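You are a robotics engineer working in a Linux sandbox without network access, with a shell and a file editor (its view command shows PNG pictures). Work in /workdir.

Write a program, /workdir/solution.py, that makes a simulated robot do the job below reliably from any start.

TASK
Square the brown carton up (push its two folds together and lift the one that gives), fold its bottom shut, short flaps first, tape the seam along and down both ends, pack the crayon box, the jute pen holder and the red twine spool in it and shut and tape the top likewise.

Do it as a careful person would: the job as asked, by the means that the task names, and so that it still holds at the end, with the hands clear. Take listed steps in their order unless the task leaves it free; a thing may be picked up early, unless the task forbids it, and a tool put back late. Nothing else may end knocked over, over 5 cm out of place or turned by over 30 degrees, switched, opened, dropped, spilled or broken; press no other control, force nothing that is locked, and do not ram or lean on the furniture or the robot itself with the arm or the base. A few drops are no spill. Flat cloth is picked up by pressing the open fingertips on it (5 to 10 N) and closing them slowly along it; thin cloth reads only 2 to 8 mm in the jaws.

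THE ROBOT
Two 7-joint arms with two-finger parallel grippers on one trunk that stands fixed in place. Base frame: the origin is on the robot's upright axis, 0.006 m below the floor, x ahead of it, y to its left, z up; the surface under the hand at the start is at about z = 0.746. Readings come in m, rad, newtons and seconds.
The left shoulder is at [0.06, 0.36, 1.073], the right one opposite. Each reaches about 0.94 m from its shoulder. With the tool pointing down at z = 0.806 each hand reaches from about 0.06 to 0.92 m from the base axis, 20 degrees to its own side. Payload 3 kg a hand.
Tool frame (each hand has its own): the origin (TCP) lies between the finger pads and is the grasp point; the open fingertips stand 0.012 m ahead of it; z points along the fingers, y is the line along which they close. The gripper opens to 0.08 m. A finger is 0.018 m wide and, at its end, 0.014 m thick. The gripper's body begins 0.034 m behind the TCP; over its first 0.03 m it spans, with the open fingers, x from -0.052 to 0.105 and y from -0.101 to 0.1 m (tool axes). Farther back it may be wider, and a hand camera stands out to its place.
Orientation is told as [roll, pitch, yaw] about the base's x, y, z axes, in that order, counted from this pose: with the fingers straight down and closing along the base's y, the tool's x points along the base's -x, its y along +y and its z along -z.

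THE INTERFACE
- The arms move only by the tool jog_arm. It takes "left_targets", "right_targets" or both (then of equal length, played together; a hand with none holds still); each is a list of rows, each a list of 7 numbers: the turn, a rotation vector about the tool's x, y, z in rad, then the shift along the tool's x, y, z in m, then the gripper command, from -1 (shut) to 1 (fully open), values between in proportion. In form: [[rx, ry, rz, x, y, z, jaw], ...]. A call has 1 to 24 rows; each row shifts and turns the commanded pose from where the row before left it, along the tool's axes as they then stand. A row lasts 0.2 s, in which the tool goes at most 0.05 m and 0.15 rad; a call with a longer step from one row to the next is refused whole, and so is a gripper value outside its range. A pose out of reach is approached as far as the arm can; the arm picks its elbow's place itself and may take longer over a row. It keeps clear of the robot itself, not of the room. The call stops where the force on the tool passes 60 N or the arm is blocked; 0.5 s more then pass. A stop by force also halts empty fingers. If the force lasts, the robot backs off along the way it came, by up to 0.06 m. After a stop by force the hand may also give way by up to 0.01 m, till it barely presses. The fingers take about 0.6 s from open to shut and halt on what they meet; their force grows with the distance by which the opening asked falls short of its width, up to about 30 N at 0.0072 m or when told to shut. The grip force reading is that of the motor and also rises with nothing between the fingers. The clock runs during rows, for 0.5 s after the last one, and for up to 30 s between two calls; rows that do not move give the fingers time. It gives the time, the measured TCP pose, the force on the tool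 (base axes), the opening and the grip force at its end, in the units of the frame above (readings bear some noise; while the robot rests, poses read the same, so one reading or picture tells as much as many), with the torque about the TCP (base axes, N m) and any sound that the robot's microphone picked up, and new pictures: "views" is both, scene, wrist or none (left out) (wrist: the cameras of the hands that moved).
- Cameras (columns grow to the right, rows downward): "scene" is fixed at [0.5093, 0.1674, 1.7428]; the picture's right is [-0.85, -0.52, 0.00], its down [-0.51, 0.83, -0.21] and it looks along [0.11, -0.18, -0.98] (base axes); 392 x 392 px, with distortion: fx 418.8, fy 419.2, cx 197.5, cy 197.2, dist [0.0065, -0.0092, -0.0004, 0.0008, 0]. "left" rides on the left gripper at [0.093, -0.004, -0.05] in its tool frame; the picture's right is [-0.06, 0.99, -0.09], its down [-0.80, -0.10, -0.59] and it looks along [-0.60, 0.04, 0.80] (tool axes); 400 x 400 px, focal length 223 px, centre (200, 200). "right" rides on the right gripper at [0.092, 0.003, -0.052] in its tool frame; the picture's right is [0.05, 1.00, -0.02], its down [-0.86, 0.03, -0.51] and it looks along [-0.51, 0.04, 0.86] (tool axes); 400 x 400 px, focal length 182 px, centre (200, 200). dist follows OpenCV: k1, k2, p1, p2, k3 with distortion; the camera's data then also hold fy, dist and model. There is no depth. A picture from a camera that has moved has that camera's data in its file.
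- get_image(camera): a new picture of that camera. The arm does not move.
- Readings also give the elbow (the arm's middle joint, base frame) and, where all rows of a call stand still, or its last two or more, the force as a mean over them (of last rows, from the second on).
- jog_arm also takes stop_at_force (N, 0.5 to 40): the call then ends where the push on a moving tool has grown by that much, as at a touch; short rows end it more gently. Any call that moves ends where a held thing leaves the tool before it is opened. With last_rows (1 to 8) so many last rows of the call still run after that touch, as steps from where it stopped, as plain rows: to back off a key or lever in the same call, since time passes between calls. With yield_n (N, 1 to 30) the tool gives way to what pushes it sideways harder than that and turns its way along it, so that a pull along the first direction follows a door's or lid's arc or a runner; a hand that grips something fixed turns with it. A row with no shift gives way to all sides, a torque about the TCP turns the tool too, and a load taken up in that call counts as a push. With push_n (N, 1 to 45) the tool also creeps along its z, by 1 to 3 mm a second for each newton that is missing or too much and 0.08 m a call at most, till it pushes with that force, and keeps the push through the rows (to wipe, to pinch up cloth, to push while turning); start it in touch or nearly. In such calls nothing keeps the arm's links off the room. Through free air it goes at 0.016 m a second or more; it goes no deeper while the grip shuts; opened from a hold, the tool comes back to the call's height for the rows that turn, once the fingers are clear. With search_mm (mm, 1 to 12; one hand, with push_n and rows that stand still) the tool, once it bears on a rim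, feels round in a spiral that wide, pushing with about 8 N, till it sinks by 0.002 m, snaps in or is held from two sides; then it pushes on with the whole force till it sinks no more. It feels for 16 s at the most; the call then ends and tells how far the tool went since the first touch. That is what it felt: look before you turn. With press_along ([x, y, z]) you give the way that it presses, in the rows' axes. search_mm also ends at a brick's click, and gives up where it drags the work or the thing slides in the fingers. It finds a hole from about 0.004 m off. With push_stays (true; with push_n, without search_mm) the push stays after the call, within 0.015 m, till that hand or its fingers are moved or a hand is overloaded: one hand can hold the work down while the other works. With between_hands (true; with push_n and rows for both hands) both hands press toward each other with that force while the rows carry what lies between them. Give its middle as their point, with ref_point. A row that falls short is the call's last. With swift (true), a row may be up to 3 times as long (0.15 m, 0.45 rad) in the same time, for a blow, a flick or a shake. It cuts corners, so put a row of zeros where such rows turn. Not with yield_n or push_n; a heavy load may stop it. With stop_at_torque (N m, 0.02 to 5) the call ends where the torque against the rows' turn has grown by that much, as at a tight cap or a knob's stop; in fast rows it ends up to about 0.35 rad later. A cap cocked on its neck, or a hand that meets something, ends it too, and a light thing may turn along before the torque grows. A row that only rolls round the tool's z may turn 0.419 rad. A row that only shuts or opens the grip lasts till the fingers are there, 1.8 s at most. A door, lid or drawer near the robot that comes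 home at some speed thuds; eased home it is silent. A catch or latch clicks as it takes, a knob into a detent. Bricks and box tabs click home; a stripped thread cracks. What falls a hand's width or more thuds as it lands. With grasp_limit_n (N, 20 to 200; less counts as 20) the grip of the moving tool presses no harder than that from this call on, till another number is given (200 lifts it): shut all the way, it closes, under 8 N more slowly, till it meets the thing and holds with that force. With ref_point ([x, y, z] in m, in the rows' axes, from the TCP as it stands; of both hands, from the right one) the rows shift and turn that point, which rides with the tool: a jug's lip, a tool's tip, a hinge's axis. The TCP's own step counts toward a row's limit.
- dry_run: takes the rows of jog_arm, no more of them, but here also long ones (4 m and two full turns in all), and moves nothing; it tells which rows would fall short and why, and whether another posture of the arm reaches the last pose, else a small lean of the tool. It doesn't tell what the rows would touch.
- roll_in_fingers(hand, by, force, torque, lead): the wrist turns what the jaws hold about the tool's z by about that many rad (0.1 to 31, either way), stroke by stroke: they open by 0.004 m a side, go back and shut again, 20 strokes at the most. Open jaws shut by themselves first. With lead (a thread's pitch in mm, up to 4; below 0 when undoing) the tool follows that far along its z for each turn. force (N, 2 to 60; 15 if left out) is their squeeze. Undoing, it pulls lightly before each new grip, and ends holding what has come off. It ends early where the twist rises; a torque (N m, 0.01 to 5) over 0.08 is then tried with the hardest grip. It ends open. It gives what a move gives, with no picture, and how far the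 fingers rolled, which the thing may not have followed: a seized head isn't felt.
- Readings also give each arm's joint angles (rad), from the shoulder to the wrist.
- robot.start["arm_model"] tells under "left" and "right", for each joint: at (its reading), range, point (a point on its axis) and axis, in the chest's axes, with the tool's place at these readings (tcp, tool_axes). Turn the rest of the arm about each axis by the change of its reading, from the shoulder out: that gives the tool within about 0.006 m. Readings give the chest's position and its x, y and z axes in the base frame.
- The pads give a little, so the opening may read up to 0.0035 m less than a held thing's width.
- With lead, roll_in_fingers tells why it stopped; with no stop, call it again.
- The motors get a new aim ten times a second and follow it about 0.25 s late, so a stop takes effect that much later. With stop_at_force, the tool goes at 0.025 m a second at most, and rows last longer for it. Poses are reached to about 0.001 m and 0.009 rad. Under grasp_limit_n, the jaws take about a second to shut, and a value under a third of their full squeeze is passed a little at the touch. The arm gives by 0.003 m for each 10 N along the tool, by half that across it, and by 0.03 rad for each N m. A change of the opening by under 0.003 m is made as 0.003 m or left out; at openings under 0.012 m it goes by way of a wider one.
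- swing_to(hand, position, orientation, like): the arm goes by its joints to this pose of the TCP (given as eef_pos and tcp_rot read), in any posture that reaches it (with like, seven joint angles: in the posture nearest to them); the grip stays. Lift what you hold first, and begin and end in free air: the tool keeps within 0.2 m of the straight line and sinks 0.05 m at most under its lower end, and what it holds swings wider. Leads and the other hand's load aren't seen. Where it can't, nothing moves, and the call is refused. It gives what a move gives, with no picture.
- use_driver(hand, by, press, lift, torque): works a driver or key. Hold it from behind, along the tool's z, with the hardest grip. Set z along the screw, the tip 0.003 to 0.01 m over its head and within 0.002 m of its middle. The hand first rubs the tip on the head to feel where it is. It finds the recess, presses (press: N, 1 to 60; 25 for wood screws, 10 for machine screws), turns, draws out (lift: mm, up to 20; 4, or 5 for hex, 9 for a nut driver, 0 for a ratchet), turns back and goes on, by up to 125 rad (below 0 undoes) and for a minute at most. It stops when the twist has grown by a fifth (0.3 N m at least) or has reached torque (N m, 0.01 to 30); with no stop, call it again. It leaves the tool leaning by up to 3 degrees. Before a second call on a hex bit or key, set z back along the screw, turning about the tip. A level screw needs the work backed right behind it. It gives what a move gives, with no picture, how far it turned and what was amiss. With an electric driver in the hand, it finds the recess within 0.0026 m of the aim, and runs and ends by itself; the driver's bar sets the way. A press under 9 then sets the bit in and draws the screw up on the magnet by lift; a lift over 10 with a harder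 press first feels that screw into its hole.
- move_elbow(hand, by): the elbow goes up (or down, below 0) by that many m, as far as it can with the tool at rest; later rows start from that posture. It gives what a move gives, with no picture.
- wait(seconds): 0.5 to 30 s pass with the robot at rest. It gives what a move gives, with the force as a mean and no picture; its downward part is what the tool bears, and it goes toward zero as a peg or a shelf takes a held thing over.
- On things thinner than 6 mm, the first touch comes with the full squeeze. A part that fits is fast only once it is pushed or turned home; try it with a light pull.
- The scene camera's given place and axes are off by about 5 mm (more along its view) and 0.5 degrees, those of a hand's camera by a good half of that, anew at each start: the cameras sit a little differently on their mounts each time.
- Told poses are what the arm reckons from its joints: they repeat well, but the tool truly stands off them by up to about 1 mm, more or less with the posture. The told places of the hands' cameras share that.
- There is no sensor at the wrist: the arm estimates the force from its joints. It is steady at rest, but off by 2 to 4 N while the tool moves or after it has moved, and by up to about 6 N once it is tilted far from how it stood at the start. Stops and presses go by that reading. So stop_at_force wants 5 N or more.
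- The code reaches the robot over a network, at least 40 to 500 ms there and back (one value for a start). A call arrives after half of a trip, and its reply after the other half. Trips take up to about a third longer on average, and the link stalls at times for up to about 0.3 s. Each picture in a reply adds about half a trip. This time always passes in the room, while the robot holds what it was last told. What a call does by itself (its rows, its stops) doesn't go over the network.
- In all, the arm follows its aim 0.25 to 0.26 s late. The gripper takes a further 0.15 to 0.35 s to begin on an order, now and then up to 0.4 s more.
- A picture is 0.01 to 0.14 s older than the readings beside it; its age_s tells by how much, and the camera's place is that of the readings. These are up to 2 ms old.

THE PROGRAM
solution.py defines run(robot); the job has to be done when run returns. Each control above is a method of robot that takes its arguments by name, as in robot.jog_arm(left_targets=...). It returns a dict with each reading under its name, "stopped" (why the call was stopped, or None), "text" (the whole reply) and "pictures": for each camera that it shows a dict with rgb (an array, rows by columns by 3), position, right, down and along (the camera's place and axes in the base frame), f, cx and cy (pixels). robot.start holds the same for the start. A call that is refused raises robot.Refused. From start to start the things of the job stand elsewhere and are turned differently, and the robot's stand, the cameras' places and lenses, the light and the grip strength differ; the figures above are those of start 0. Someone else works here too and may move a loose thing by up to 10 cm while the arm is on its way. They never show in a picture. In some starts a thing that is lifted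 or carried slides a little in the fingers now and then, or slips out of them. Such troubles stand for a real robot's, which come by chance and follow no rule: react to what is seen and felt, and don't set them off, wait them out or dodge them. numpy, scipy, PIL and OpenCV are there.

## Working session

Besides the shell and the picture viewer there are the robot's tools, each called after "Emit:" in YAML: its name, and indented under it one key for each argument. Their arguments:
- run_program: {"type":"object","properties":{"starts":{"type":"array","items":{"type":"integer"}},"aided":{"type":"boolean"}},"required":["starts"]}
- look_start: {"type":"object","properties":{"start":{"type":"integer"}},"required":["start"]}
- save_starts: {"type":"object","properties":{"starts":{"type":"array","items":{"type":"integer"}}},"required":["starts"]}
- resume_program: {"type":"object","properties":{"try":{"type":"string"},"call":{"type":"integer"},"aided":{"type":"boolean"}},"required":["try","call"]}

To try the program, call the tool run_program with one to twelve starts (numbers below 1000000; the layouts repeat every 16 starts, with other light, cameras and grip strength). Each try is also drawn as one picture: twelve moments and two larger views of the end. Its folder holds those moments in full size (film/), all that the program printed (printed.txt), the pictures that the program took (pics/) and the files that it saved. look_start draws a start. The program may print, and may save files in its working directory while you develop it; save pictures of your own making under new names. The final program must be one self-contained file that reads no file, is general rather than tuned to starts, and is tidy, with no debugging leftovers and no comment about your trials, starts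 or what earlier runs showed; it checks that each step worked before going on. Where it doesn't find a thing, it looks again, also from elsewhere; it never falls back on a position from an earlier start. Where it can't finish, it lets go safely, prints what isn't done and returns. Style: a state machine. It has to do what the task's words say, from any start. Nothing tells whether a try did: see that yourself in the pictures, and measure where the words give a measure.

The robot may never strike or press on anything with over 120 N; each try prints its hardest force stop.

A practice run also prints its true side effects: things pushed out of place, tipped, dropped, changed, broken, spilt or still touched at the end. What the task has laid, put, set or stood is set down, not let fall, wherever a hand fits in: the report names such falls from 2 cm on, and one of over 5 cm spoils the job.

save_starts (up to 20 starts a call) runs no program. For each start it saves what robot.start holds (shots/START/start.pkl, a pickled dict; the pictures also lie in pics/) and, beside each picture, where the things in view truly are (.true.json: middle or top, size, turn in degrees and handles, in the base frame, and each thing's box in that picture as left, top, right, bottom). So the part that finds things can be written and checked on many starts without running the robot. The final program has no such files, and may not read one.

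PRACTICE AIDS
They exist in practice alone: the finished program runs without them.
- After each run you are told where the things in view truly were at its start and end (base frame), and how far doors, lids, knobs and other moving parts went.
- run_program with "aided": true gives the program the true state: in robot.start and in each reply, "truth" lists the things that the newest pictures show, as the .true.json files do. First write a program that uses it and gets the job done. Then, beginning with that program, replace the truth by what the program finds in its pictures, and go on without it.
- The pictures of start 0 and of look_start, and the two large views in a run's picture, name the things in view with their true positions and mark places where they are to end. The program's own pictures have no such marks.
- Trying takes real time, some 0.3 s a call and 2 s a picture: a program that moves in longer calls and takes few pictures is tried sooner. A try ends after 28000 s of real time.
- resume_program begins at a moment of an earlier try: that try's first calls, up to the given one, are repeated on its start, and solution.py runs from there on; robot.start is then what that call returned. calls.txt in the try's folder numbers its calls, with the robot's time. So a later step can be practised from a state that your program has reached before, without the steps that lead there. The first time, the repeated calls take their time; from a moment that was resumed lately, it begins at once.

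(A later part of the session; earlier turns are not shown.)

```bash
cd /workdir && sed -n 1,420p src/g_job.py
```

```text
ROLLER, LEG, FAR_PITCH, NEAR_PITCH = vec(-0.184, -0.036, 0), 0.044, -33, 60


class Job:
    """The job as a state machine: each state is a method that does one step, checks it and gives the next state."""

    def __init__(self, robot):
        self.hands, self.room = Hands(robot), Room()
        self.carton = self.gun_home = self.held = None
        self.taped, self.setbacks = set(), Counter()
        self.lookouts = cycle([(0.36, 0.27, 1.2), (0.4, 0.22, 1.14), (0.32, 0.32, 1.15)])

    # Looking

    def rest(self, place, height, bearings=(130, -130)):
        """Both hands go to either side above a place, and give their views of it."""
        poses = {hand: Frame(place.point + 0.2 * outward + height * Z, leaning(outward, 5, outward), OPEN)
                 for hand, outward in zip(HANDS, (toward(place.yaw + angle) for angle in bearings))}
        self.hands.move({hand: [pose] for hand, pose in poses.items()})
        for hand, pose in poses.items():
            self.hands.relax(hand, pose)
        self.hands.trail.clear()
        return [self.hands.view(hand) for hand in HANDS]

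    def stand_back(self):
        """Raises the hands out of the scene camera's way, to another place each time."""
        x, y, z = next(self.lookouts)
        self.hands.both(lambda side: [Frame((x, side * y, z), DOWN, OPEN)])
        self.hands.trail.clear()

    def make_way(self, hand):
        """Takes the other hand out of this one's way."""
        other, side = next(pair for pair in HANDS.items() if pair[0] != hand)
        self.hands.one(other, Frame((0.35, side * 0.27, 1.08), self.hands.aim[other].axes))

    def see_flat(self):
        room = self.room
        views = self.rest(Place(room.flat.point, room.flat.yaw / 2), 0.3)
        score, place = search(views, FLAT, room.flat, square_grid(0.13, 0.13, 0.012), 0.012, 45, 5)[0]
        if score < 0.25:
            raise Setback("the flat carton is not where it was")
        shift, room.flat = place.distance(room.flat), place
        return shift

    def see_carton(self, views=None, **expected):
        carton = replace(self.carton, **expected)
        for bearings in ((130, -130), (90, -90), (160, -50)):
            score, seen = carton.fitted(views or self.rest(carton.place, 0.34 if carton.upright else 0.4, bearings))
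            if score > 0.26:
                self.carton = seen
                return seen
            views = None
        raise Setback("the carton does not stand as it should")

    def see_thing(self, thing, span=0.13):
        """Looks for a thing near where it was, from where its hand is, and tells whether it is there."""
        views = [self.hands.view(thing.hand)]
        shifts = square_grid(span, span, 0.008)
        score, place = thing.find(views, thing.place, shifts[self.room.clearance(thing.place.world(shifts), thing) > 0], 0.008)
        if score > thing.sure:
            place, thing.sizes = polish(views, thing.shape, place, type(thing).sizes, thing.slack)
            thing.place = Place(place.point, place.yaw if thing.period else thing.place.yaw)
        return score > thing.sure

    def seek(self, thing, views):
        """Looks for a thing all over the table."""
        room, step = self.room, 0.024 if thing is self.room.gun else 0.012
        middle, shifts = room.table.moved(0.25), square_grid(0.26, TABLE_HALF, step)
        spots = middle.world(shifts)
        off_carton = room.from_flat(spots) if self.carton is None else beyond(self.carton.place, spots, *self.carton_bounds())
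        free = (room.clearance(spots, thing) > 0.015) & ((off_carton > 0) | (thing is room.gun))
        score, place = thing.find(views, middle, shifts[free], step)
        if score < thing.sure / 2:
            raise Setback(f"the {thing.name} is not to be seen")
        thing.place = place

    # Getting ready

    def survey(self):
        hands, room = self.hands, self.room
        start = hands.robot.start["pictures"]
        shots = {hand: [(View(start[hand]), hands.pose(hand))] for hand in HANDS}
        self.stand_back()
        views = [View(hands.picture("scene"))]
        for hand in HANDS:
            picture = hands.picture(hand)
            hands.mount_error[hand] = mount_error(shots[hand] + [(View(picture), hands.pose(hand))])
            views.append(View(picture, hands.pose(hand), hands.mount_error[hand]))
        score, flat = search(views, FLAT, Place((0.58, 0, 0.74)), square_grid(0.24, 0.62, 0.024), 0.024, 72, 8, 20)[0]
        views += self.rest(Place(flat.point, bearing(flat.point)), 0.36)
        near = square_grid(0.03, 0.03, 0.006)
        score, flat = max((search(views[1:], FLAT, flat.moved(z=z), near, 0.006, 6, 2, 1)[0]
                           for z in np.arange(-0.03, 0.031, 0.004)), key=lambda pair: pair[0])
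        if score < 0.25:
            raise Setback("the flat carton is not to be seen")
        room.flat = flat
        front = Place(flat.point, bearing(flat.point)).moved(-0.2)
        room.table = search(views, TABLE, front, square_grid(0.2, 0.3, 0.03), 0.03, 36, 4, 20)[0][1]
        room.leaflet = search(views, LEAFLET, room.table.moved(0.42), square_grid(0.18, 0.36, 0.024), 0.024, 42, 7, 20)[0][1]
        for thing in room.loose:
            self.seek(thing, views)
        return self.feel_table

    def feel_table(self):
        hands, room = self.hands, self.room
        self.stand_back()
        hand, spot = room.bare_spot()
        pose = Frame(spot + TIP * Z, DOWN, 0.02)
        hands.one(hand, pose.shifted(0.2 * Z), pose.shifted(0.015 * Z))
        if not hands.one(hand, pose.shifted(-0.015 * Z), step=0.002, stop_at_force=6):
            raise Setback("the table is not where it was seen")
        room.set_height(hands.pose(hand).point[2] - TIP)
        hands.one(hand, pose.shifted(0.25 * Z))
        self.gun_home = room.gun.place
        room.choose_work_place()
        return self.make_room

    def make_room(self):
        room = self.room
        for thing in (room.gun, room.holder, room.spool, room.box):
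            if room.in_the_way(thing):
                self.park(thing)
                if room.in_the_way(thing):
                    raise Setback(f"there is no room for the {thing.name}")
                return self.make_room
        return self.slide

    def slide(self):
        """The hands that reach the flat carton press on it and slide it to where it is squared."""
        room = self.room
        if self.see_flat() > 0.02:
            return self.make_room
        if room.flat.distance(room.squaring) < 0.012 and abs(room.flat.yaw - room.squaring.yaw) < 3:
            return self.square
        stretch = {hand: room.stretch(hand, room.flat.at(0, side * 0.11, 0.22)) for hand, side in HANDS.items()}
        used = list(HANDS) if max(stretch.values()) < 0.77 else [min(HANDS, key=stretch.get)]

        def on(*stations):
            return {hand: [Frame(place.at(0, HANDS[hand] * 0.11 * (len(used) - 1), TIP + height),
                                 tool_axes(-Z, HANDS[hand] * place.left), 0.07) for place, height in stations] for hand in used}

        if len(used) == 1:
            self.stand_back()
        self.hands.move(on((room.flat, 0.15), (room.flat, 0.03)))
        self.hands.move(on((room.flat, 0.005)), step=0.005)
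        self.hands.move(on(*((place, 0.005) for place in room.flat.way_to(room.squaring)), (room.squaring, 0.1)),
                        step=0.015, spin=0.08)
        room.flat = room.squaring
        return self.slide

    # Picking and placing

    def hand_clearance(self, pose, thing):
        centres, radii = hand_balls(pose)
        room = self.room.clearance(centres, thing)
        if self.carton:
            room = np.minimum(room, beyond(self.carton.place, centres, *self.carton_bounds()))
        return (room - radii).min()

    def carton_bounds(self):
        corners = self.carton.panels().reshape(-1, 3)
        return corners.min(0), corners.max(0)

    def choose_grip(self, thing):
        """The grip that has room and comes most easily to the thing's hand."""
        def cost(grip):
            pose = carried(thing.place, grip)
            twist = abs(wrap(bearing(pose.axes[:, 0]) - HANDS[thing.hand] * 100))
            return 30 * max(0.015 - self.hand_clearance(pose, thing), 0) + (twist / 250) ** 2

        for grip in sorted(thing.grips(), key=cost):
            pose = carried(thing.place, grip)
            if self.room.stretch(thing.hand, pose.at(z=-0.21)) < 0.8 and self.hands.reaches(thing.hand, pose.shifted(0.2 * Z), pose):
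                return grip
        raise Setback(f"the {thing.name} is out of reach")

    def approach(self, thing):
        """Brings the hand to just above a thing, looking at it twice on the way, and gives the grip."""
        hands = self.hands
        for _ in range(5):
            grip = self.choose_grip(thing)
            hands.one(thing.hand, carried(thing.place, grip).shifted(0.22 * Z))
            hands.trail.clear()
            for height in (0.13, 0.05):
                was = thing.place
                hands.one(thing.hand, carried(was, grip).shifted(height * Z), step=0.025)
                seen = self.see_thing(thing)
                if not seen or was.distance(thing.place) > 0.02 or abs(was.yaw - thing.place.yaw) > 15:
                    break
            else:
                return grip
            hands.retrace()
            if not seen:
                self.stand_back()
                self.seek(thing, [View(hands.picture("scene")), *map(hands.view, HANDS)])
        raise Setback(f"the {thing.name} is not where it seems to be")

    def take(self, thing):
        hands, hand, grip = self.hands, thing.hand, self.approach(thing)
        pose = carried(thing.place, grip)
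        if hands.one(hand, pose.shifted(0.04 * Z), pose, step=0.005, stop_at_force=8):
            raise Setback(f"the fingers met something on the way down to the {thing.name}")
        if abs(hands.grip(hand, 0, grasp_limit_n=thing.squeeze) - thing.width) > 0.008:
            raise Setback(f"the fingers did not get the {thing.name}")
        self.held = thing
        return grip

    def put(self, pose, place):
        """Lowers what is held to a pose of the hand, or until it stands, and leaves it at that place."""
        hands, thing, hand = self.hands, self.held, self.held.hand
        if self.lost_hold():
            raise Setback(f"the {thing.name} has slipped out")
        hands.one(hand, pose.shifted(0.02 * Z, 0), step=0.02)
        hands.one(hand, pose.shifted(-0.002 * Z, 0), step=0.003, stop_at_force=8)
        hands.grip(hand, hands.pose(hand).gap + 0.014)
        hands.trail.clear()
        self.held, thing.place = None, place
        hands.one(hand, hands.aim[hand].shifted(0.2 * Z), step=0.025)

    def park(self, thing):
        """Carries a thing out of the way, as low as the others allow, and sets it down."""
        self.make_way(thing.hand)
        grip = self.take(thing)
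        way = [thing.place, *thing.place.way_to(self.room.parking(thing, grip))]
        low = all(self.hand_clearance(carried(step, grip), thing) > 0
                  and self.room.clearance(step.point, thing) > 0.05 for step in way) and thing is not self.room.gun
        lift = (0.02 if low else 0.085) * Z
        self.hands.one(thing.hand, *(carried(step, grip).shifted(lift, 0) for step in way), step=0.025)
        self.put(carried(way[-1], grip), way[-1])

    # Squaring the carton and turning it

    def square(self):
        """One hand backs a fold while the other pushes the opposite fold toward it and lifts it, if it gives."""
        hands, flat, side = self.hands, self.room.flat, self.room.backed
        backer, lifter = list(HANDS)[::side]
        outward = side * flat.left

        def fold(angle):
            return flat.point + outward * (FLAT_HALF - 0.04 * min(1, 1 - cos(angle)))

        def backing(angle, push, rise=0.0):
            lean = np.clip((angle - 50) / 2, 0, 22)
            height = 0.001 + 0.018 * sin(lean)
            block = vec(0.046 * cos(lean) - 0.055 * sin(lean), height + 0.046 * sin(lean) + 0.055 * cos(lean))
            inward = min(-BOARD * sin(angle), ((block[1] - BOARD) * cos(angle) - BOARD) / sin(angle) - block[0])
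            axes = leaning(outward, lean, outward)
            return Frame(fold(angle) - outward * (inward + push) + Z * (height + rise) - axes @ (-0.009, 0, TIP), axes, 0.04)

        def lifting(angle, push, rise=0.0):
            axes = leaning(-outward, 4.5, -flat.ahead)
            pad = fold(angle) - outward * (0.22 + 0.15 * cos(angle) + BOARD * sin(angle) - push)
            return Frame(pad + Z * (0.003 + 0.15 * sin(angle) + rise) - axes @ (0, -side * OPEN / 2, TIP), axes, OPEN)

        def through(stations, step=0.005):
            hands.move({backer: [backing(*s) for s in stations], lifter: [lifting(*s) for s in stations]}, step=step)

        through([(2, -0.015, 0.15), (2, -0.008, 0.02), (2, -0.008)], 0.03)
        through([(2, 0.01), (4, 0.014), (7, 0.016), (10, 0.012)])
        through([(15, 0.008), (20, 0.006), (30, 0.005), (40, 0.004), (48, 0.003)])
        if np.linalg.norm(hands.force(lifter)) > 16:
            self.room.backed = -side
            raise Setback(f"the {lifter} fold does not give")
        through([(angle, 0.003) for angle in range(60, 91, 10)])
        hands.move({backer: [backing(97, 0.003)], lifter: [lifting(97, 0.003, -0.003)]}, step=0.005)
        hands.one(backer, backing(97, -0.012), backing(97, -0.02, 0.003), backing(97, -0.025, 0.04),
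                  backing(97, -0.1, 0.15), backing(97, -0.14, 0.25))
        hands.one(lifter, *(lifting(angle, 0, -0.004) for angle in (100, 110, 120, 127, 133, 127, 120, 110, 100, 90)),
                  lifting(90, -0.005, 0.05), step=0.01)
        self.carton = Carton(Place(fold(90) - 0.11 * outward, flat.yaw), "lying", skew=14 * side)
        return self.stand_up

    def roll_over(self, half, height, target, tilt):
        """Both hands squeeze the carton at a height, lift it and roll its near side up; the squeeze ends at target."""
        hands, place = self.hands, self.carton.place
        start = place.at(z=height)
        top = vec(*(start + target)[:2] / 2, place.point[2] + 0.192)

        def squeeze(side, point, roll, reach=half - 0.003):
            camera, dip = Z * sin(roll) - place.ahead * cos(roll), tilt * roll / 90
            axes = tool_axes(-side * place.left * cos(dip) - camera * sin(dip), camera)
            return Frame(point + side * place.left * (reach + 0.009 * sin(dip)) - axes @ (0, 0, TIP), axes, 0.03)

        def above(side, off, rise, lean):
            outward = side * place.left
            return Frame(start + (half + off) * outward + rise * Z, leaning(outward, lean, -place.ahead), 0.03)

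        def beside(side, rise):
            return squeeze(side, start + rise * Z, 0, half + 0.025 + 0.12 * max(sin(-side * self.carton.skew), 0))

        hands.both(lambda side: [above(side, 0.11, 0.16, 0), above(side, 0.06, 0.14, 50)])
        hands.raise_elbow("left")
        hands.both(lambda side: [beside(side, 0.11)])
        hands.raise_elbow("left")
        hands.both(lambda side: [beside(side, 0)])
        hands.both(lambda side: [squeeze(side, start, 0)], step=0.005)
        hands.both(lambda side: [squeeze(side, top, roll) for roll in range(0, 91, 10)]
                   + [squeeze(side, target + 0.01 * Z, 90)], step=0.02, spin=0.1)
        hands.both(lambda side: [squeeze(side, target, 90), squeeze(side, target, 90, half + 0.025)], step=0.004)
        hands.trail.clear()
        hands.both(lambda side: [squeeze(side, vec(*target[:2], place.point[2] + 0.28), 90, half + 0.035)])

    def stand_up(self):
        if abs(self.see_carton().skew) > 35:
            raise Setback("the carton does not stay square")
        work = Place(self.room.work.point, self.carton.place.yaw)
        self.roll_over(HALF_LENGTH, 0.118, work.at(0.04, 0, 0.129), 0)
        self.see_carton(place=work, stance="across", skew=0)
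        return self.fold_short

    def tip_on_end(self):
        place = self.carton.place
        self.roll_over(HALF_WIDTH, 0.129, place.at(0.035, 0, 0.114), 8)
        self.see_carton(place=place.moved(0.035), stance="on end")
        return self.set_upright

    def set_upright(self):
        work = Place(self.room.work.point, self.carton.place.yaw)
        self.carton = replace(self.carton, place=self.carton.place.moved(-0.035))
        self.roll_over(HALF_WIDTH, 0.145, work.at(0.031, 0, 0.09), 8)
        self.see_carton(place=work, stance="along", upright=True, flaps=(0, 0, 0, 0), shut=False)
        return self.spread

    def swivel(self, stance):
        """The right hand pinches a long flap and turns the carton by a quarter, back onto the work place."""
        carton, work = self.carton, self.room.work
        outward, quarter = (X, -90) if carton.stance == "across" else (-Y, 90)
        axes = tool_axes(-Z, np.cross(outward, Z))
        pinch = Frame(outward * HALF_WIDTH + Z * (carton.top + 0.058), axes, 0)
        lean = -0.06 * sin(carton.flaps[3]) * outward
        first = carried(carton.place, pinch.shifted(lean, 0.06))
        self.hands.move({"left": [self.hands.aim["left"].shifted(0.12 * carton.place.left)],
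                         "right": [first.shifted(0.08 * Z), first]})
        self.hands.one("right", carried(carton.place, pinch.shifted(0, 0.04)), step=0.01)
        if not 0.0015 < self.hands.grip("right", 0, grasp_limit_n=200) < 0.006:
            raise Setback("the fingers did not get the flap")
        self.hands.one("right", *(carried(place, pinch) for place in carton.place.way_to(work.moved(yaw=quarter), 20)))
        self.hands.grip("right", 0.05)
        self.hands.one("right", self.hands.aim["right"].shifted(0.08 * Z))
        self.see_carton(place=work, stance=stance)

    # The flaps

    def on_flap(self, side, angle, radius, lean, off=0.0, face=1):
        """A fingertip on the flap at one side, `radius` from its crease; face is 1 outside and -1 inside."""
        carton = self.carton
        outward = side * carton.place.left
        along, normal = Z * cos(angle) - outward * sin(angle), face * (outward * cos(angle) + Z * sin(angle))
        if carton.stance == "across":
            crease = carton.place.at(0.004, side * HALF_LENGTH, carton.middle + SHORT_HINGE) - 0.008 * carton.place.ahead
            axes, fingers = leaning(outward, lean, toward(carton.place.yaw + side * 158)), (-side,)
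        else:
            crease = carton.place.at(0, side * HALF_WIDTH, carton.middle + LONG_HINGE)
            axes, fingers = leaning(outward, lean, outward), (-1, 1)
        return touching(axes, 0.06, crease + along * radius + normal * (0.002 + off), normal, fingers)

    def fold_short(self):
        """Bends the short flaps far in, so that they spring back to about level.

        They bind on the long flaps if the carton has sprung out of square. Pushing off their middles works against that,
        and where they bind even so, the fingertips drag the carton square."""
        hands, carton = self.hands, self.carton
        squaring = self.room.backed * (-1 if carton.upright else 1) * carton.place.ahead
        free = [(0, 0.055, 40), (15, 0.054, 40), (30, 0.052, 38), (45, 0.05, 35)]
        tight = [(60, 0.046, 32), (75, 0.042, 28), (90, 0.036, 20), (105, 0.032, 20), (120, 0.03, 20), (135, 0.03, 20)]
        deep = [(150, 0.03, 12), (166, 0.03, 8), (180, 0.03, 0)]

        def through(stations, drag=0.0):
            return lambda side: [self.on_flap(side, *s).shifted(side * (drag - 0.005) * squaring) for s in stations]

        hands.both(through([(0, 0.13, 30, 0.04), (0, 0.055, 40, 0.015)]))
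        hands.both(through(free), step=0.006)
        for drag in (0, 0.0055, 0.01):
            hands.both(through(tight[:1], drag), step=0.003)
            if not hands.both(through(tight[1:], drag), step=0.005, stop_at_force=16):
                break
        else:
            raise Setback("the short flaps bind")
        hands.both(through(deep, drag), step=0.003)
        hands.both(through((tight + deep)[:1:-1] + [(90, 0.03, 25, 0.12)], drag), step=0.012)
        if min(self.see_carton(flaps=(95, 95, *carton.flaps[LONG])).flaps[SHORT]) < 70:
            raise Setback("a short flap sprang back")
        return self.turn_along

    def turn_along(self):
        self.swivel("along")
        return self.fold_long

    def turn_across(self):
        self.swivel("across")
        return self.fold_short

    def fold_long(self):
        first = int(min(0, *self.carton.flaps[LONG]))

        def arc(angles):
            return lambda side: [self.on_flap(side, angle, 0.055 - 0.015 * max(angle, 0) / 90, 35) for angle in angles]

        self.hands.both(lambda side: [self.on_flap(side, first, 0.14, 35, 0.04), self.on_flap(side, first, 0.055, 35, 0.02)])
        if self.hands.both(arc([*range(first, 45, 15), 50]), step=0.004, stop_at_force=22):
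            self.hands.retrace()
            self.see_carton()
            return self.turn_across
        self.hands.both(arc((60, 75, 90, 102)), step=0.004)
        self.hands.both(lambda side: arc((75, 60, 45, 30))(side) + [self.on_flap(side, 0, 0.14, 35, 0.04)], step=0.012)
        if min(self.see_carton(flaps=(90, 90, 45, 45)).flaps[LONG]) < 30:
            raise Setback("a long flap sprang back")
        return self.tape

    def spread(self):
        """Bends the long flaps out to let a hand into the carton; bent farther, they would not stay in later."""
        def arc(angles):
            return lambda side: [self.on_flap(side, -a, 0.055 - a / 9000, 15 + a / 10, face=-1) for a in angles]

        self.hands.both(lambda side: [self.on_flap(side, 0, radius, 15, off, -1)
                                      for radius, off in ((0.14, 0), (0.1, 0.012), (0.055, 0.012))])
        self.hands.both(arc(range(10, 101, 15)), step=0.005)
        self.hands.both(lambda side: arc(range(90, 14, -15))(side) + [self.on_flap(side, -15, 0.14, 15, face=-1)], step=0.012)
        if max(self.see_carton(flaps=(0, 0, -48, -48)).flaps[LONG]) > -35:
            raise Setback("a long flap sprang back")
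```

```bash
cd /workdir && sed -n 420,620p src/g_job.py
```

```text
            raise Setback("a long flap sprang back")
        return self.pack

    def raise_long(self):
        first = int(min(self.carton.flaps[LONG]))

        def under(side, angle, off=0.0):
            return self.on_flap(side, angle, 0.06, np.interp(angle, (-70, -20), (52, 35)), off)

        def outside(side):
            return under(side, first, 0.01).shifted(0.03 * side * self.carton.place.left)

        self.hands.both(lambda side: [outside(side).shifted(0.1 * Z), outside(side)])
        self.hands.both(lambda side: [under(side, first, 0.01)] + [under(side, a) for a in np.linspace(first, 20, 8)], step=0.006)
        self.hands.both(lambda side: [under(side, a) for a in (0, -15, -30)] + [under(side, -30).shifted(0.1 * Z)], step=0.015)
        if max(map(abs, self.see_carton(flaps=(0, 0, 0, 0)).flaps[LONG])) > 20:
            raise Setback("a long flap does not stay up")
        return self.turn_across

    # Taping

    def hold_seam(self, pose):
        """The left fingertips press both long flaps flat."""
        self.hands.one("left", pose.shifted(0.12 * Z + 0.12 * self.carton.place.left), pose.shifted(0.07 * Z))
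        self.hands.one("left", pose, step=0.006)

    def leave_seam(self):
        pose, aside = self.hands.aim["left"], self.carton.place.at(-0.07, 0.24, self.carton.top + 0.12)
        self.hands.one("left", pose.shifted(0.07 * Z), Frame(aside, pose.axes))

    def roller(self, x, z, pitch, y=0.0):
        """The right hand with the gun's roller x along the seam and z over it, the handle leaning back by pitch."""
        place = self.carton.place
        axes = tool_axes(place.left, Z * cos(pitch) - place.ahead * sin(pitch))
        return Frame(place.at(x, y, self.carton.top + z) - axes @ ROLLER, axes, 0)

    def roll(self, *stations, step=0.006):
        """Moves the roller through the stations and gives what was heard meanwhile."""
        self.hands.heard = ""
        self.hands.one("right", *(self.roller(*station) for station in stations), step=step)
        if self.hands.pose("right").gap > self.held.width + 0.004:
            raise Setback("the tape gun has twisted in the fingers")
        return self.hands.heard

    def press_roller(self, end, z, pitch):
        """Edges the roller toward an end wall until the wrist's torque shows that it presses firmly, and gives its x."""
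        lever = -ROLLER @ (cos(pitch), sin(pitch), 0)

        def push_at(x):
            self.roll((end * x, z, pitch))
            return -end * self.carton.place.left @ self.hands.state["right_wrist_torque"] / lever

        x, touches, idle = 0.13, 0, push_at(0.132)
        while x > 0.107:
            x -= 0.001 if touches else 0.002
            push = push_at(x) - idle
            touches += push > 2
            if push > 5.5 or touches > 7:
                return end * x
        raise Setback("the roller does not meet the carton")

    def lay_strip(self):
        """Lays tape up the far end, along the seam and down the near end, and cuts it by tipping the blade in.

        The roller passes clear of the two edges, as it would catch on them."""
        place = self.carton.place
        self.hold_seam(Frame(place.at(-0.07, 0, self.carton.top + 0.002), tool_axes(-Z, -place.ahead), OPEN))
        self.roll((0.138, -LEG, FAR_PITCH + 10), step=0.02)
        x = self.press_roller(1, -LEG, FAR_PITCH)
        if not any("rip" in self.roll((x - more, -LEG, FAR_PITCH), (x - more, -0.02, FAR_PITCH)) for more in (0, 0.002, 0.005)):
            raise Setback("the tape does not stick")
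        self.hands.one("right", self.hands.aim["right"].shifted(0.015 * Z), step=0.006)
        self.roll((x + 0.004, 0, FAR_PITCH), (x + 0.002, 0.018, -20), (x - 0.017, 0.018, -15), (x - 0.018, 0.007, -15), step=0.004)
        self.roll((0.08, 0.007, 0), (0.045, 0.007, 0))
        self.leave_seam()
        self.roll((-0.095, 0.007, 10), (-0.1, 0.007, 55), step=0.008)
        self.hold_seam(self.on_flap(1, 90, FLAP, 30, -0.008).shifted(0.04 * place.ahead))
        self.roll((-0.108, 0.007, 55), (-0.112, 0.015, 55), (-0.13, 0.015, NEAR_PITCH), step=0.003)
        x = self.press_roller(-1, -0.008, NEAR_PITCH)
        self.roll((x, -LEG, NEAR_PITCH))
        if "snap" not in self.roll((x, -LEG, 48), (x, -LEG, 36)):
            self.roll((x + 0.003, -LEG, 28))
        self.roll((-0.15, -LEG, 36))

    def tape(self):
        hands, gun, place = self.hands, self.room.gun, self.carton.place
        way_in = [Frame(place.at(-0.05, -0.3, 0.33), tool_axes(-Z, -place.ahead), 0), self.roller(0.02, 0.08, 0, -0.27)]
        hands.one("left", hands.aim["left"].shifted(0.12 * place.left))
        grip = self.take(gun)
        hands.one("right", hands.aim["right"].shifted(0.05 * Z), step=0.01)
        hands.one("right", hands.aim["right"].shifted(0.25 * Z), *way_in, self.roller(0.14, 0.08, -5))
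        try:
            self.lay_strip()
        except Setback as setback:
            if self.lost_hold():
                raise
            print(setback)
            away = 0.03 * unit(hands.aim["right"].world(ROLLER) - place.at(z=self.carton.top - 0.1))
            hands.one("right", hands.aim["right"].shifted(away), step=0.01)
        self.leave_seam()
        home = self.gun_home if self.carton.upright else gun.place
        hands.one("right", hands.aim["right"].shifted(0.11 * Z), *way_in[::-1], carried(home, grip).shifted(0.28 * Z, 0))
        self.put(carried(home, grip), home)
        return self.check_tape

    def check_tape(self):
        place, top = self.carton.place, self.carton.top
        views = self.rest(place, top + 0.13, (160, -35)) + self.rest(place, top + 0.22)
        if self.see_carton(views, flaps=(90, 90, 90, 90), shut=True).tape_contrast(views).min() < 0.03:
            raise Setback("the strip is not whole")
        self.taped.add("top" if self.carton.upright else "bottom")
        return None if self.carton.upright else self.tip_on_end

    # Packing

    def pack(self):
        """The crayon box is laid across the middle and the other two stand on it, clear of the short flaps' swing."""
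        hands, room, place = self.hands, self.room, self.carton.place
        if not room.goods:
            return self.raise_long
        thing = room.goods[0]
        hand, side = thing.hand, HANDS[thing.hand]
        self.make_way(hand)
        grip = self.take(thing)
        y, z = 0.004 * side, BOARD
        if thing is not room.box:
            y = np.clip(place.local(room.box.place.point)[1], -0.008, 0.008) + side * (0.031 if thing is room.spool else -0.031)
            z += room.box.sizes[2]
        goal = Place(place.at(0, y, z), place.yaw + side * 90 - bearing(grip.axes[:, 0]))
        pose = carried(goal, grip).shifted(0, 0)
        if thing is room.box:
            edge, tilt = goal.point - side * thing.sizes[0] * place.left, turn(place.ahead, side * 15)
            pose = Frame(edge + tilt @ (pose.point - edge), tilt @ pose.axes, 0)
        high = pose.shifted((0.165 - z) * Z)
        hands.one(hand, hands.aim[hand].shifted(0.17 * Z), high.shifted(side * 0.2 * place.left), high, step=0.03)
        self.put(pose, goal)
        self.see_thing(thing, 0.04)
        room.loose.remove(thing)
        self.see_carton()
        return self.pack

    # Setbacks

    def lost_hold(self):
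        slipped = "left the tool" in (self.hands.state["stopped"] or "")
        return self.held and (slipped or self.hands.pose(self.held.hand).gap < self.held.width / 2)

    def let_go(self):
        """Takes the hands back out of the work, which also sets down what they hold where it was taken."""
        if self.lost_hold():
            self.hands.trail.clear()
        self.hands.retrace()
        self.held = None
        for hand in HANDS:
            pose, clear = self.hands.aim[hand], self.hands.robot.start[hand + "_eef_pos"][2] - 0.05
            with suppress(Setback):
                self.hands.one(hand, pose.shifted(max(clear - pose.point[2], 0) * Z))
        self.hands.trail.clear()

    def recover(self):
        """Looks how things stand and gives the state that goes on from there."""
        if self.room.work is None:
            return self.survey
        if self.carton is None:
            return self.make_room
        carton = self.see_carton()
        if carton.stance != "along":
            return {"lying": self.stand_up, "across": self.fold_short, "on end": self.set_upright}[carton.stance]
        if "bottom" in self.taped and not carton.upright:
            return self.tip_on_end
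        if carton.upright and self.room.goods:
            return self.spread if max(carton.flaps[LONG]) > -35 else self.pack
        if min(carton.flaps[LONG]) < -20:
            return self.raise_long
        return self.fold_long if min(carton.flaps[SHORT]) > 75 or min(carton.flaps[LONG]) > 25 else self.turn_across

    def run(self, state=None):
        state = state or self.survey
        for _ in range(70):
            state = state and self.step(state)
        done = {"squaring the carton": self.carton and self.carton.stance != "lying",
                "shutting and taping the bottom": "bottom" in self.taped,
                **{f"packing the {thing.name}": False for thing in self.room.goods},
                "shutting and taping the top": "top" in self.taped}
        print("Done." if all(done.values()) else "Not done: " + ", ".join(step for step in done if not done[step]))

    def step(self, state):
        try:
            return state()
        except Setback as setback:
            print(f"{state.__name__}: {setback}")
            self.let_go()
            self.setbacks[state.__name__] += 1
            return self.recover if self.setbacks[state.__name__] < 4 else None


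def run(robot):
    Job(robot).run()
```

```bash
cd /workdir && cat src/e_hands.py src/f_room.py
```

```text
class Setback(Exception):
    """A step did not go as it should."""


class Hands:
    """Moves the two hands through poses in the base frame and takes their pictures."""

    POSTURE = [0, 0, 0, 2.2, 0, 1.2, -0.5]

    def __init__(self, robot):
        self.robot, self.state = robot, robot.start
        self.aim = {hand: self.pose(hand) for hand in HANDS}
        self.mount_error = dict.fromkeys(HANDS, np.zeros(3))
        self.heard, self.trail = "", []

    def pose(self, hand):
        axes = Rotation.from_euler("xyz", self.state[hand + "_tcp_rot"]).as_matrix() @ DOWN
        return Frame(self.state[hand + "_eef_pos"], axes, self.state[hand + "_finger_gap"])

    def force(self, hand):
        return np.array(self.state[hand + "_wrist_force"])

    @staticmethod
    def row(start, end):
        spin = Rotation.from_matrix(start.axes.T @ end.axes).as_rotvec()
        jaw = 1 if end.gap is None else np.clip(2 * end.gap / OPEN - 1, -1, 1)
        return [*map(float, spin), *map(float, start.local(end.point)), float(jaw)]

    def steps(self, ways, step, spin):
        """Divides the hands' ways into equally many short steps."""
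        poses = {hand: [self.aim[hand]] for hand in ways}
        for i in range(max(map(len, ways.values()))):
            legs = {hand: (poses[hand][-1], way[min(i, len(way) - 1)]) for hand, way in ways.items()}
            rows = {hand: np.array(self.row(*leg)) for hand, leg in legs.items()}
            count = 1 + int(max(max(np.linalg.norm(r[:3]) / spin, np.linalg.norm(r[3:6]) / step) for r in rows.values()))
            for hand, (start, end) in legs.items():
                poses[hand] += [Frame(start.world(rows[hand][3:6] * k),
                                      start.axes @ Rotation.from_rotvec(rows[hand][:3] * k).as_matrix(),
                                      start.gap if end.gap is None else end.gap)
                                for k in np.arange(1, count + 1) / count]
        return poses

    def move(self, ways, step=0.04, spin=0.14, **options):
        """Runs the hands along their ways. With stop_at_force it tells whether they touched; other stops are setbacks."""
        for hand, way in ways.items():
            self.unwind(hand, way[0])
        poses = self.steps(ways, step, spin)
        for first in range(0, max(map(len, poses.values())) - 1, 24):
            part = {hand: poses[hand][first:first + 25] for hand in ways}
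            rows = {hand + "_targets": [self.row(a, b) for a, b in zip(way, way[1:])] for hand, way in part.items()}
            self.state = self.robot.jog_arm(**rows, **options)
            lines = self.state["text"].splitlines()
            self.heard += " ".join(line for line in lines if line.startswith("heard"))
            stopped = self.state["stopped"] or next((line for line in lines if "leant on" in line), None)
            self.aim.update({hand: way[-1] for hand, way in part.items()})
            astray = [hand for hand in ways if stopped or self.fell_short(hand)]
            for hand in HANDS if self.state["stopped"] else astray:
                self.aim[hand] = self.pose(hand).shifted(0, self.aim[hand].gap)
            for hand in astray:
                reached = np.argmin([np.linalg.norm(pose.point - self.aim[hand].point) for pose in part[hand]])
                part[hand] = part[hand][:reached + 1]
            self.trail.append(part)
            if stopped and "as much as was asked" in stopped:
                return True
            if astray:
                raise Setback(stopped or f"the {astray[0]} hand fell short")
        return False

    def unwind(self, hand, goal):
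        """Before a long roll, turns the wrist to the middle of its range, so that it goes the right way round."""
        now = self.aim[hand]
        first, last = (wrap(bearing(pose.axes[:, 0]) - HANDS[hand] * 130) for pose in (now, goal))
        if max(now.axes[2, 2], goal.axes[2, 2]) < -0.6 and first * last < -1 and abs(first - last) > 160:
            self.one(hand, Frame(now.point, turn(Z, -first) @ now.axes))

    def retrace(self):
        """Goes back along the way that the hands came since the trail was last cleared."""
        trail, self.trail = self.trail, []
        for part in trail[::-1]:
            with suppress(Setback):
                self.move({hand: way[::-1] for hand, way in part.items()})
        self.trail = []

    def fell_short(self, hand):
        miss = np.array(self.row(self.pose(hand), self.aim[hand]))
        give = 0.007 + 0.0007 * np.linalg.norm(self.force(hand))
        return np.linalg.norm(miss[3:6]) > give or np.linalg.norm(miss[:3]) > 0.1

    def one(self, hand, *way, **options):
        return self.move({hand: way}, **options)

    def both(self, way_of, **options):
        """Moves both hands along way_of(side), side being 1 for the left hand and -1 for the right."""
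        return self.move({hand: way_of(side) for hand, side in HANDS.items()}, **options)

    def grip(self, hand, gap, **options):
        """Opens or shuts the fingers and gives the opening that they reach."""
        self.one(hand, *[self.aim[hand].shifted(0, gap)] * 3, **options)
        return self.pose(hand).gap

    def reaches(self, hand, *way):
        rows = [self.row(a, b) for a, b in zip((self.aim[hand], *way), way)]
        return "fall short" not in self.robot.dry_run(**{hand + "_targets": rows})["text"]

    def relax(self, hand, pose):
        """Brings a hand that is in free air to a pose with the arm in its natural posture."""
        angles = Rotation.from_matrix(pose.axes @ DOWN).as_euler("xyz")
        try:
            self.state = self.robot.swing_to(hand=hand, position=pose.point.tolist(), orientation=angles.tolist(),
                                             like=self.POSTURE)
        except self.robot.Refused:
            return
        self.aim[hand] = pose.shifted(0, self.aim[hand].gap)
        if self.fell_short(hand):
            self.aim[hand] = self.pose(hand).shifted(0, self.aim[hand].gap)

    def raise_elbow(self, hand):
        """Brings in an elbow that has swung out to the side."""
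        with suppress(self.robot.Refused):
            self.state = self.robot.move_elbow(hand=hand, by=0.1)
            self.aim[hand] = self.pose(hand).shifted(0, self.aim[hand].gap)

    def picture(self, camera):
        return self.robot.get_image(camera=camera)["pictures"][camera]

    def view(self, hand):
        return View(self.picture(hand), self.pose(hand), self.mount_error[hand])


def leaning(outward, lean, camera):
    """Fingers down, the wrist leaning toward `outward` by so many degrees."""
    return turn(np.cross(Z, outward), lean) @ tool_axes(-Z, camera)


def touching(axes, gap, point, normal, fingers=(-1, 1)):
    """The pose in which the given fingertips stand over a point and just touch the plane through it."""
    tips = np.array([(x, side * y, TIP) for side in fingers for x in (-0.009, 0.009)
                     for y in (gap / 2, gap / 2 + 0.014)]) @ axes.T
    middle = tips.mean(0)
    return Frame(point - middle + normal * ((middle - tips) @ normal).max(), axes, gap)


class Thing:
    """Something that is picked up. Its discs (x, y, radius, height) cover it; grips are hand poses in its frame."""

    sizes = slack = ()
    period, squeeze, sure, hand = 0, 20, 0.36, "left"

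    def __init__(self):
        self.place = None

    def find(self, views, around, shifts, step):
        return search(views, self.shape(*self.sizes), around, shifts, step, self.period / 2, 15)[0]

    def cover(self, place=None):
        discs = np.array(self.discs(), float)
        discs[:, :2] = (place or self.place).world(discs[:, :3] * (1, 1, 0))[:, :2]
        return discs


class Gun(Thing):
    name, period, squeeze, sure, hand, width = "tape gun", 360, 200, 0.45, "right", 0.022

    def shape(self):
        return GUN

    def discs(self):
        return [(*GUN_HUB[:2], 0.056, 0.06), (0.145, -0.012, 0.035, 0.056), (*GUN_ROLLER[:2], 0.02, 0.056),
                *((x, 0, 0.016, 0.042) for x in (-0.095, -0.06, -0.025, 0.01))]

    def grips(self):
        return [Frame((0, 0, 0.029), tool_axes(-Z, -X), 0.06)]


class CrayonBox(Thing):
    name, period, sure = "crayon box", 180, 0.24
    sizes, slack, shape = (0.05, 0.025, 0.024), (0.004, 0.002, 0.002), staticmethod(box_shape)
    width = property(lambda self: 2 * self.sizes[1])

    def discs(self):
        return [(x, 0, 0.033, self.sizes[2]) for x in (-0.028, 0.028)]

    def grips(self):
        """Near either end and leaning back over the box, as the hand has to lean to get down into the carton."""
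        return [Frame((end * 0.033, 0, self.sizes[2]), leaning(-end * X, 10, end * X), self.width + 0.022)
                for end in (1, -1)]


class Round(Thing):
    width = property(lambda self: 2 * self.sizes[0])

    def discs(self):
        return [(0, 0, *self.sizes)]

    def grips(self):
        return [Frame((0, 0, self.sizes[1] - 0.01), leaning(-toward(yaw), self.lean, toward(yaw)),
                      min(self.width + 0.022, OPEN)) for yaw in range(0, 360, 15)]


class Spool(Round):
    name, lean, sure = "twine spool", 26, 0.4
    sizes, slack, shape = (0.0245, 0.043), (0.0015, 0.0015), staticmethod(spool_shape)


class Holder(Round):
    name, lean, sure = "pen holder", -5, 0.33
    sizes, slack, shape = (0.028, 0.071), (0.003, 0.005), staticmethod(holder_shape)


def carried(place, grip):
    return Frame(place.world(grip.point), place.axes @ grip.axes, grip.gap)


def hand_balls(pose):
    """Balls that cover a hand: their middles in the base frame, and their radii."""
    balls = [(0, y, z, 0.024) for y in np.linspace(-0.08, 0.08, 7) for z in (-0.056, -0.09)]
    balls += [(0, side * (pose.gap / 2 + y), z, 0.01) for side in (-1, 1) for y, z in ((0.006, 0.003), (0.017, -0.024))]
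    balls += [(0.09, 0, -0.063, 0.022), (-0.04, 0, -0.06, 0.02), (0, 0, -0.15, 0.05), (0, 0, -0.22, 0.055)]
    balls = np.array(balls)
    return pose.world(balls[:, :3]), balls[:, 3]


def beyond(place, points, low, high):
    """The distance of points from a box (or, with two bounds each, an oblong) that is given in a frame."""
    local = place.local(points)[..., :len(low)]
    return np.linalg.norm(np.maximum(np.maximum(low - local, local - high), 0), axis=-1)


class Room:
    """Where everything stands, and where there is room."""

    SHOULDERS = {"left": vec(0.06, 0.36, 1.073), "right": vec(0.06, -0.36, 1.073)}

    def __init__(self):
        self.table = self.leaflet = self.flat = self.work = None
        self.backed = HANDS["left"]
        self.gun, self.box, self.spool, self.holder = Gun(), CrayonBox(), Spool(), Holder()
        self.loose = [self.gun, self.spool, self.holder, self.box]

    @property
    def goods(self):
        """What is still to be packed, in order."""
        return [thing for thing in (self.box, self.spool, self.holder) if thing in self.loose]

    def set_height(self, z):
        for place in (self.table, self.leaflet, self.flat, *(thing.place for thing in self.loose)):
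            place.point[2] = z

    def from_leaflet(self, points):
        x, y, z = np.moveaxis(self.leaflet.local(points), -1, 0)
        face = (z * LEAFLET_LEAN - x * LEAFLET_TOP) / np.hypot(LEAFLET_LEAN, LEAFLET_TOP)
        return np.max([face, np.abs(y) - LEAFLET_HALF, x - LEAFLET_DEPTH, z - LEAFLET_TOP], 0)

    def from_rim(self, points):
        x, y, _ = np.moveaxis(self.table.local(points), -1, 0)
        return np.minimum(x, TABLE_HALF - np.abs(y))

    def from_wall(self, points):
        """The distance from the wall along the table's left end, and from the window sill in front of it."""
        x, y, _ = np.moveaxis(self.table.local(points), -1, 0)
        return TABLE_HALF - y - SILL * (x < 0.05)

    def from_thing(self, thing, points):
        discs = thing.cover()
        aside = np.linalg.norm(points[..., None, :2] - discs[:, :2], axis=-1) - discs[:, 2]
        return np.maximum(aside, points[..., None, 2] - self.table.point[2] - discs[:, 3]).min(-1)

    def clearance(self, points, but=None):
        things = [self.from_thing(thing, points) for thing in self.loose if thing is not but and thing.place]
        return np.min([self.from_leaflet(points), self.from_wall(points), *things], 0)

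    def from_flat(self, points, place=None):
        return beyond(place or self.flat, points, vec(-FLAT_DEPTH, -FLAT_HALF), vec(FLAT_DEPTH, FLAT_HALF))

    def from_work(self, points, tall):
        """The distance from where carton and hands pass low over the table."""
        wrists = 0.4 if tall else 0.3
        return np.min([beyond(self.work, points, vec(-0.14, -0.24), vec(0.14, 0.21)),
                       beyond(self.work, points, vec(-0.05, -0.31), vec(0.08, wrists)),
                       *(self.from_flat(points, place) for place in [self.flat, *self.flat.way_to(self.squaring)])], 0)

    @property
    def squaring(self):
        return self.work.moved(y=-0.035 * self.backed)

    def stretch(self, hand, points):
        return np.linalg.norm(points - self.SHOULDERS[hand], axis=-1)

    def bare_spot(self):
        """A hand, and a spot within its reach where it can touch the table."""
        spots = self.flat.world(square_grid(0.3, 0.45, 0.01))
        centres, radii = hand_balls(Frame(TIP * Z, DOWN, 0.02))
        free = np.min([(self.clearance(spots[:, None] + centres) - radii).min(1),
                       self.from_flat(spots) - 0.02, self.from_rim(spots) - 0.02], 0)
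        merits = {hand: np.minimum(free, 0.04) - 10 * (self.stretch(hand, spots + 0.22 * Z) - 0.5) ** 4 for hand in HANDS}
        hand = max(HANDS, key=lambda hand: merits[hand].max())
        return hand, spots[merits[hand].argmax()]

    def choose_work_place(self):
        """The place and heading for the standing carton that leaves the arms and the tape gun most room."""
        spots = vec(0.57, -0.1, self.table.point[2]) + square_grid(0.2, 0.45, 0.005)
        choices = []
        for heading in range(-30, 21, 2):
            def at(*offset):
                return spots + turn(Z, heading) @ offset

            wants = [(self.from_rim(spots), 0.125), (self.from_rim(at(0, 0.15, 0)), 0.02), (self.from_rim(at(0, -0.22, 0)), 0.02),
                     *((self.from_leaflet(at(*point)), 0.02) for point in
                       [(0.35, -0.034, 0.145), (0.35, -0.11, 0.145), (0.32, -0.29, 0.17),
                        (0.13, 0.15, 0), (0.13, -0.03, 0), (0.13, -0.22, 0), (0.09, -0.45, 0.07)]),
                     (self.from_wall(at(0.08, 0.45, 0)), 0), (self.from_thing(self.gun, spots), 0.17),
                     (np.linalg.norm(spots - self.gun.place.point, axis=1), 0.24),
                     (0.765, self.stretch("right", at(0.262, -0.2, 0.32))), (self.stretch("right", at(-0.28, -0.18, 0.2)), 0.295),
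                     (0.77, self.stretch("left", at(-0.07, 0, 0.45))), (spots[:, 0], 0.38 + 0.43 * spots[:, 1] - 0.012 * heading)]
            cost = sum(np.maximum(need - have, 0) ** 2 for have, need in wants)
            cost += 0.005 * (np.sum((spots[:, :2] - (0.58, 0)) ** 2, 1) + (0.004 * heading) ** 2)
            choices.append((cost.min(), heading, spots[cost.argmin()]))
        _, heading, spot = min(choices)
        self.work = Place(spot, heading)
        for thing in self.goods:
            thing.hand = "left" if self.stretch("left", self.work.at(z=0.33)) < 0.74 else "right"

    def in_the_way(self, thing):
        discs = thing.cover()
        points = np.column_stack([discs[:, :2], np.full(len(discs), self.table.point[2])])
        return (self.from_work(points, thing is self.holder) - discs[:, 2]).min() < 0

    def parking(self, thing, grip):
        """The nearest place for a thing that is off the work and leaves room to take it again."""
        spots = self.table.at(0.25) + square_grid(0.25, TABLE_HALF, 0.015) @ self.table.axes.T
        discs = np.array(thing.discs())
        handy = HANDS[thing.hand] * np.arange(45, 181, 15) - bearing(grip.axes[:, 0])
        yaws = {self.gun: range(-60, 61, 10), self.box: handy}.get(thing, [thing.place.yaw])
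        choices = []
        for yaw in yaws:
            points = spots[:, None] + (discs[:, :3] * (1, 1, 0)) @ turn(Z, yaw).T
            wants = [(self.from_work(points, thing is self.holder), 0.015, 3), (self.from_rim(points), 0.02, 3),
                     (self.clearance(points, thing), 0.035, 3), (self.clearance(points, thing), 0.08, 0.1)]
            cost = sum(weight * np.maximum(need - (have - discs[:, 2]).min(1), 0) for have, need, weight in wants)
            cost += np.maximum(self.stretch(thing.hand, spots + 0.33 * Z) - 0.7, 0) + 0.00002 * abs(wrap(yaw - thing.place.yaw))
            cost += 0.02 * np.linalg.norm(spots - thing.place.point, axis=1)
            choices.append((cost.min(), yaw, spots[cost.argmin()]))
        _, yaw, spot = min(choices)
        return Place(spot, yaw)
```

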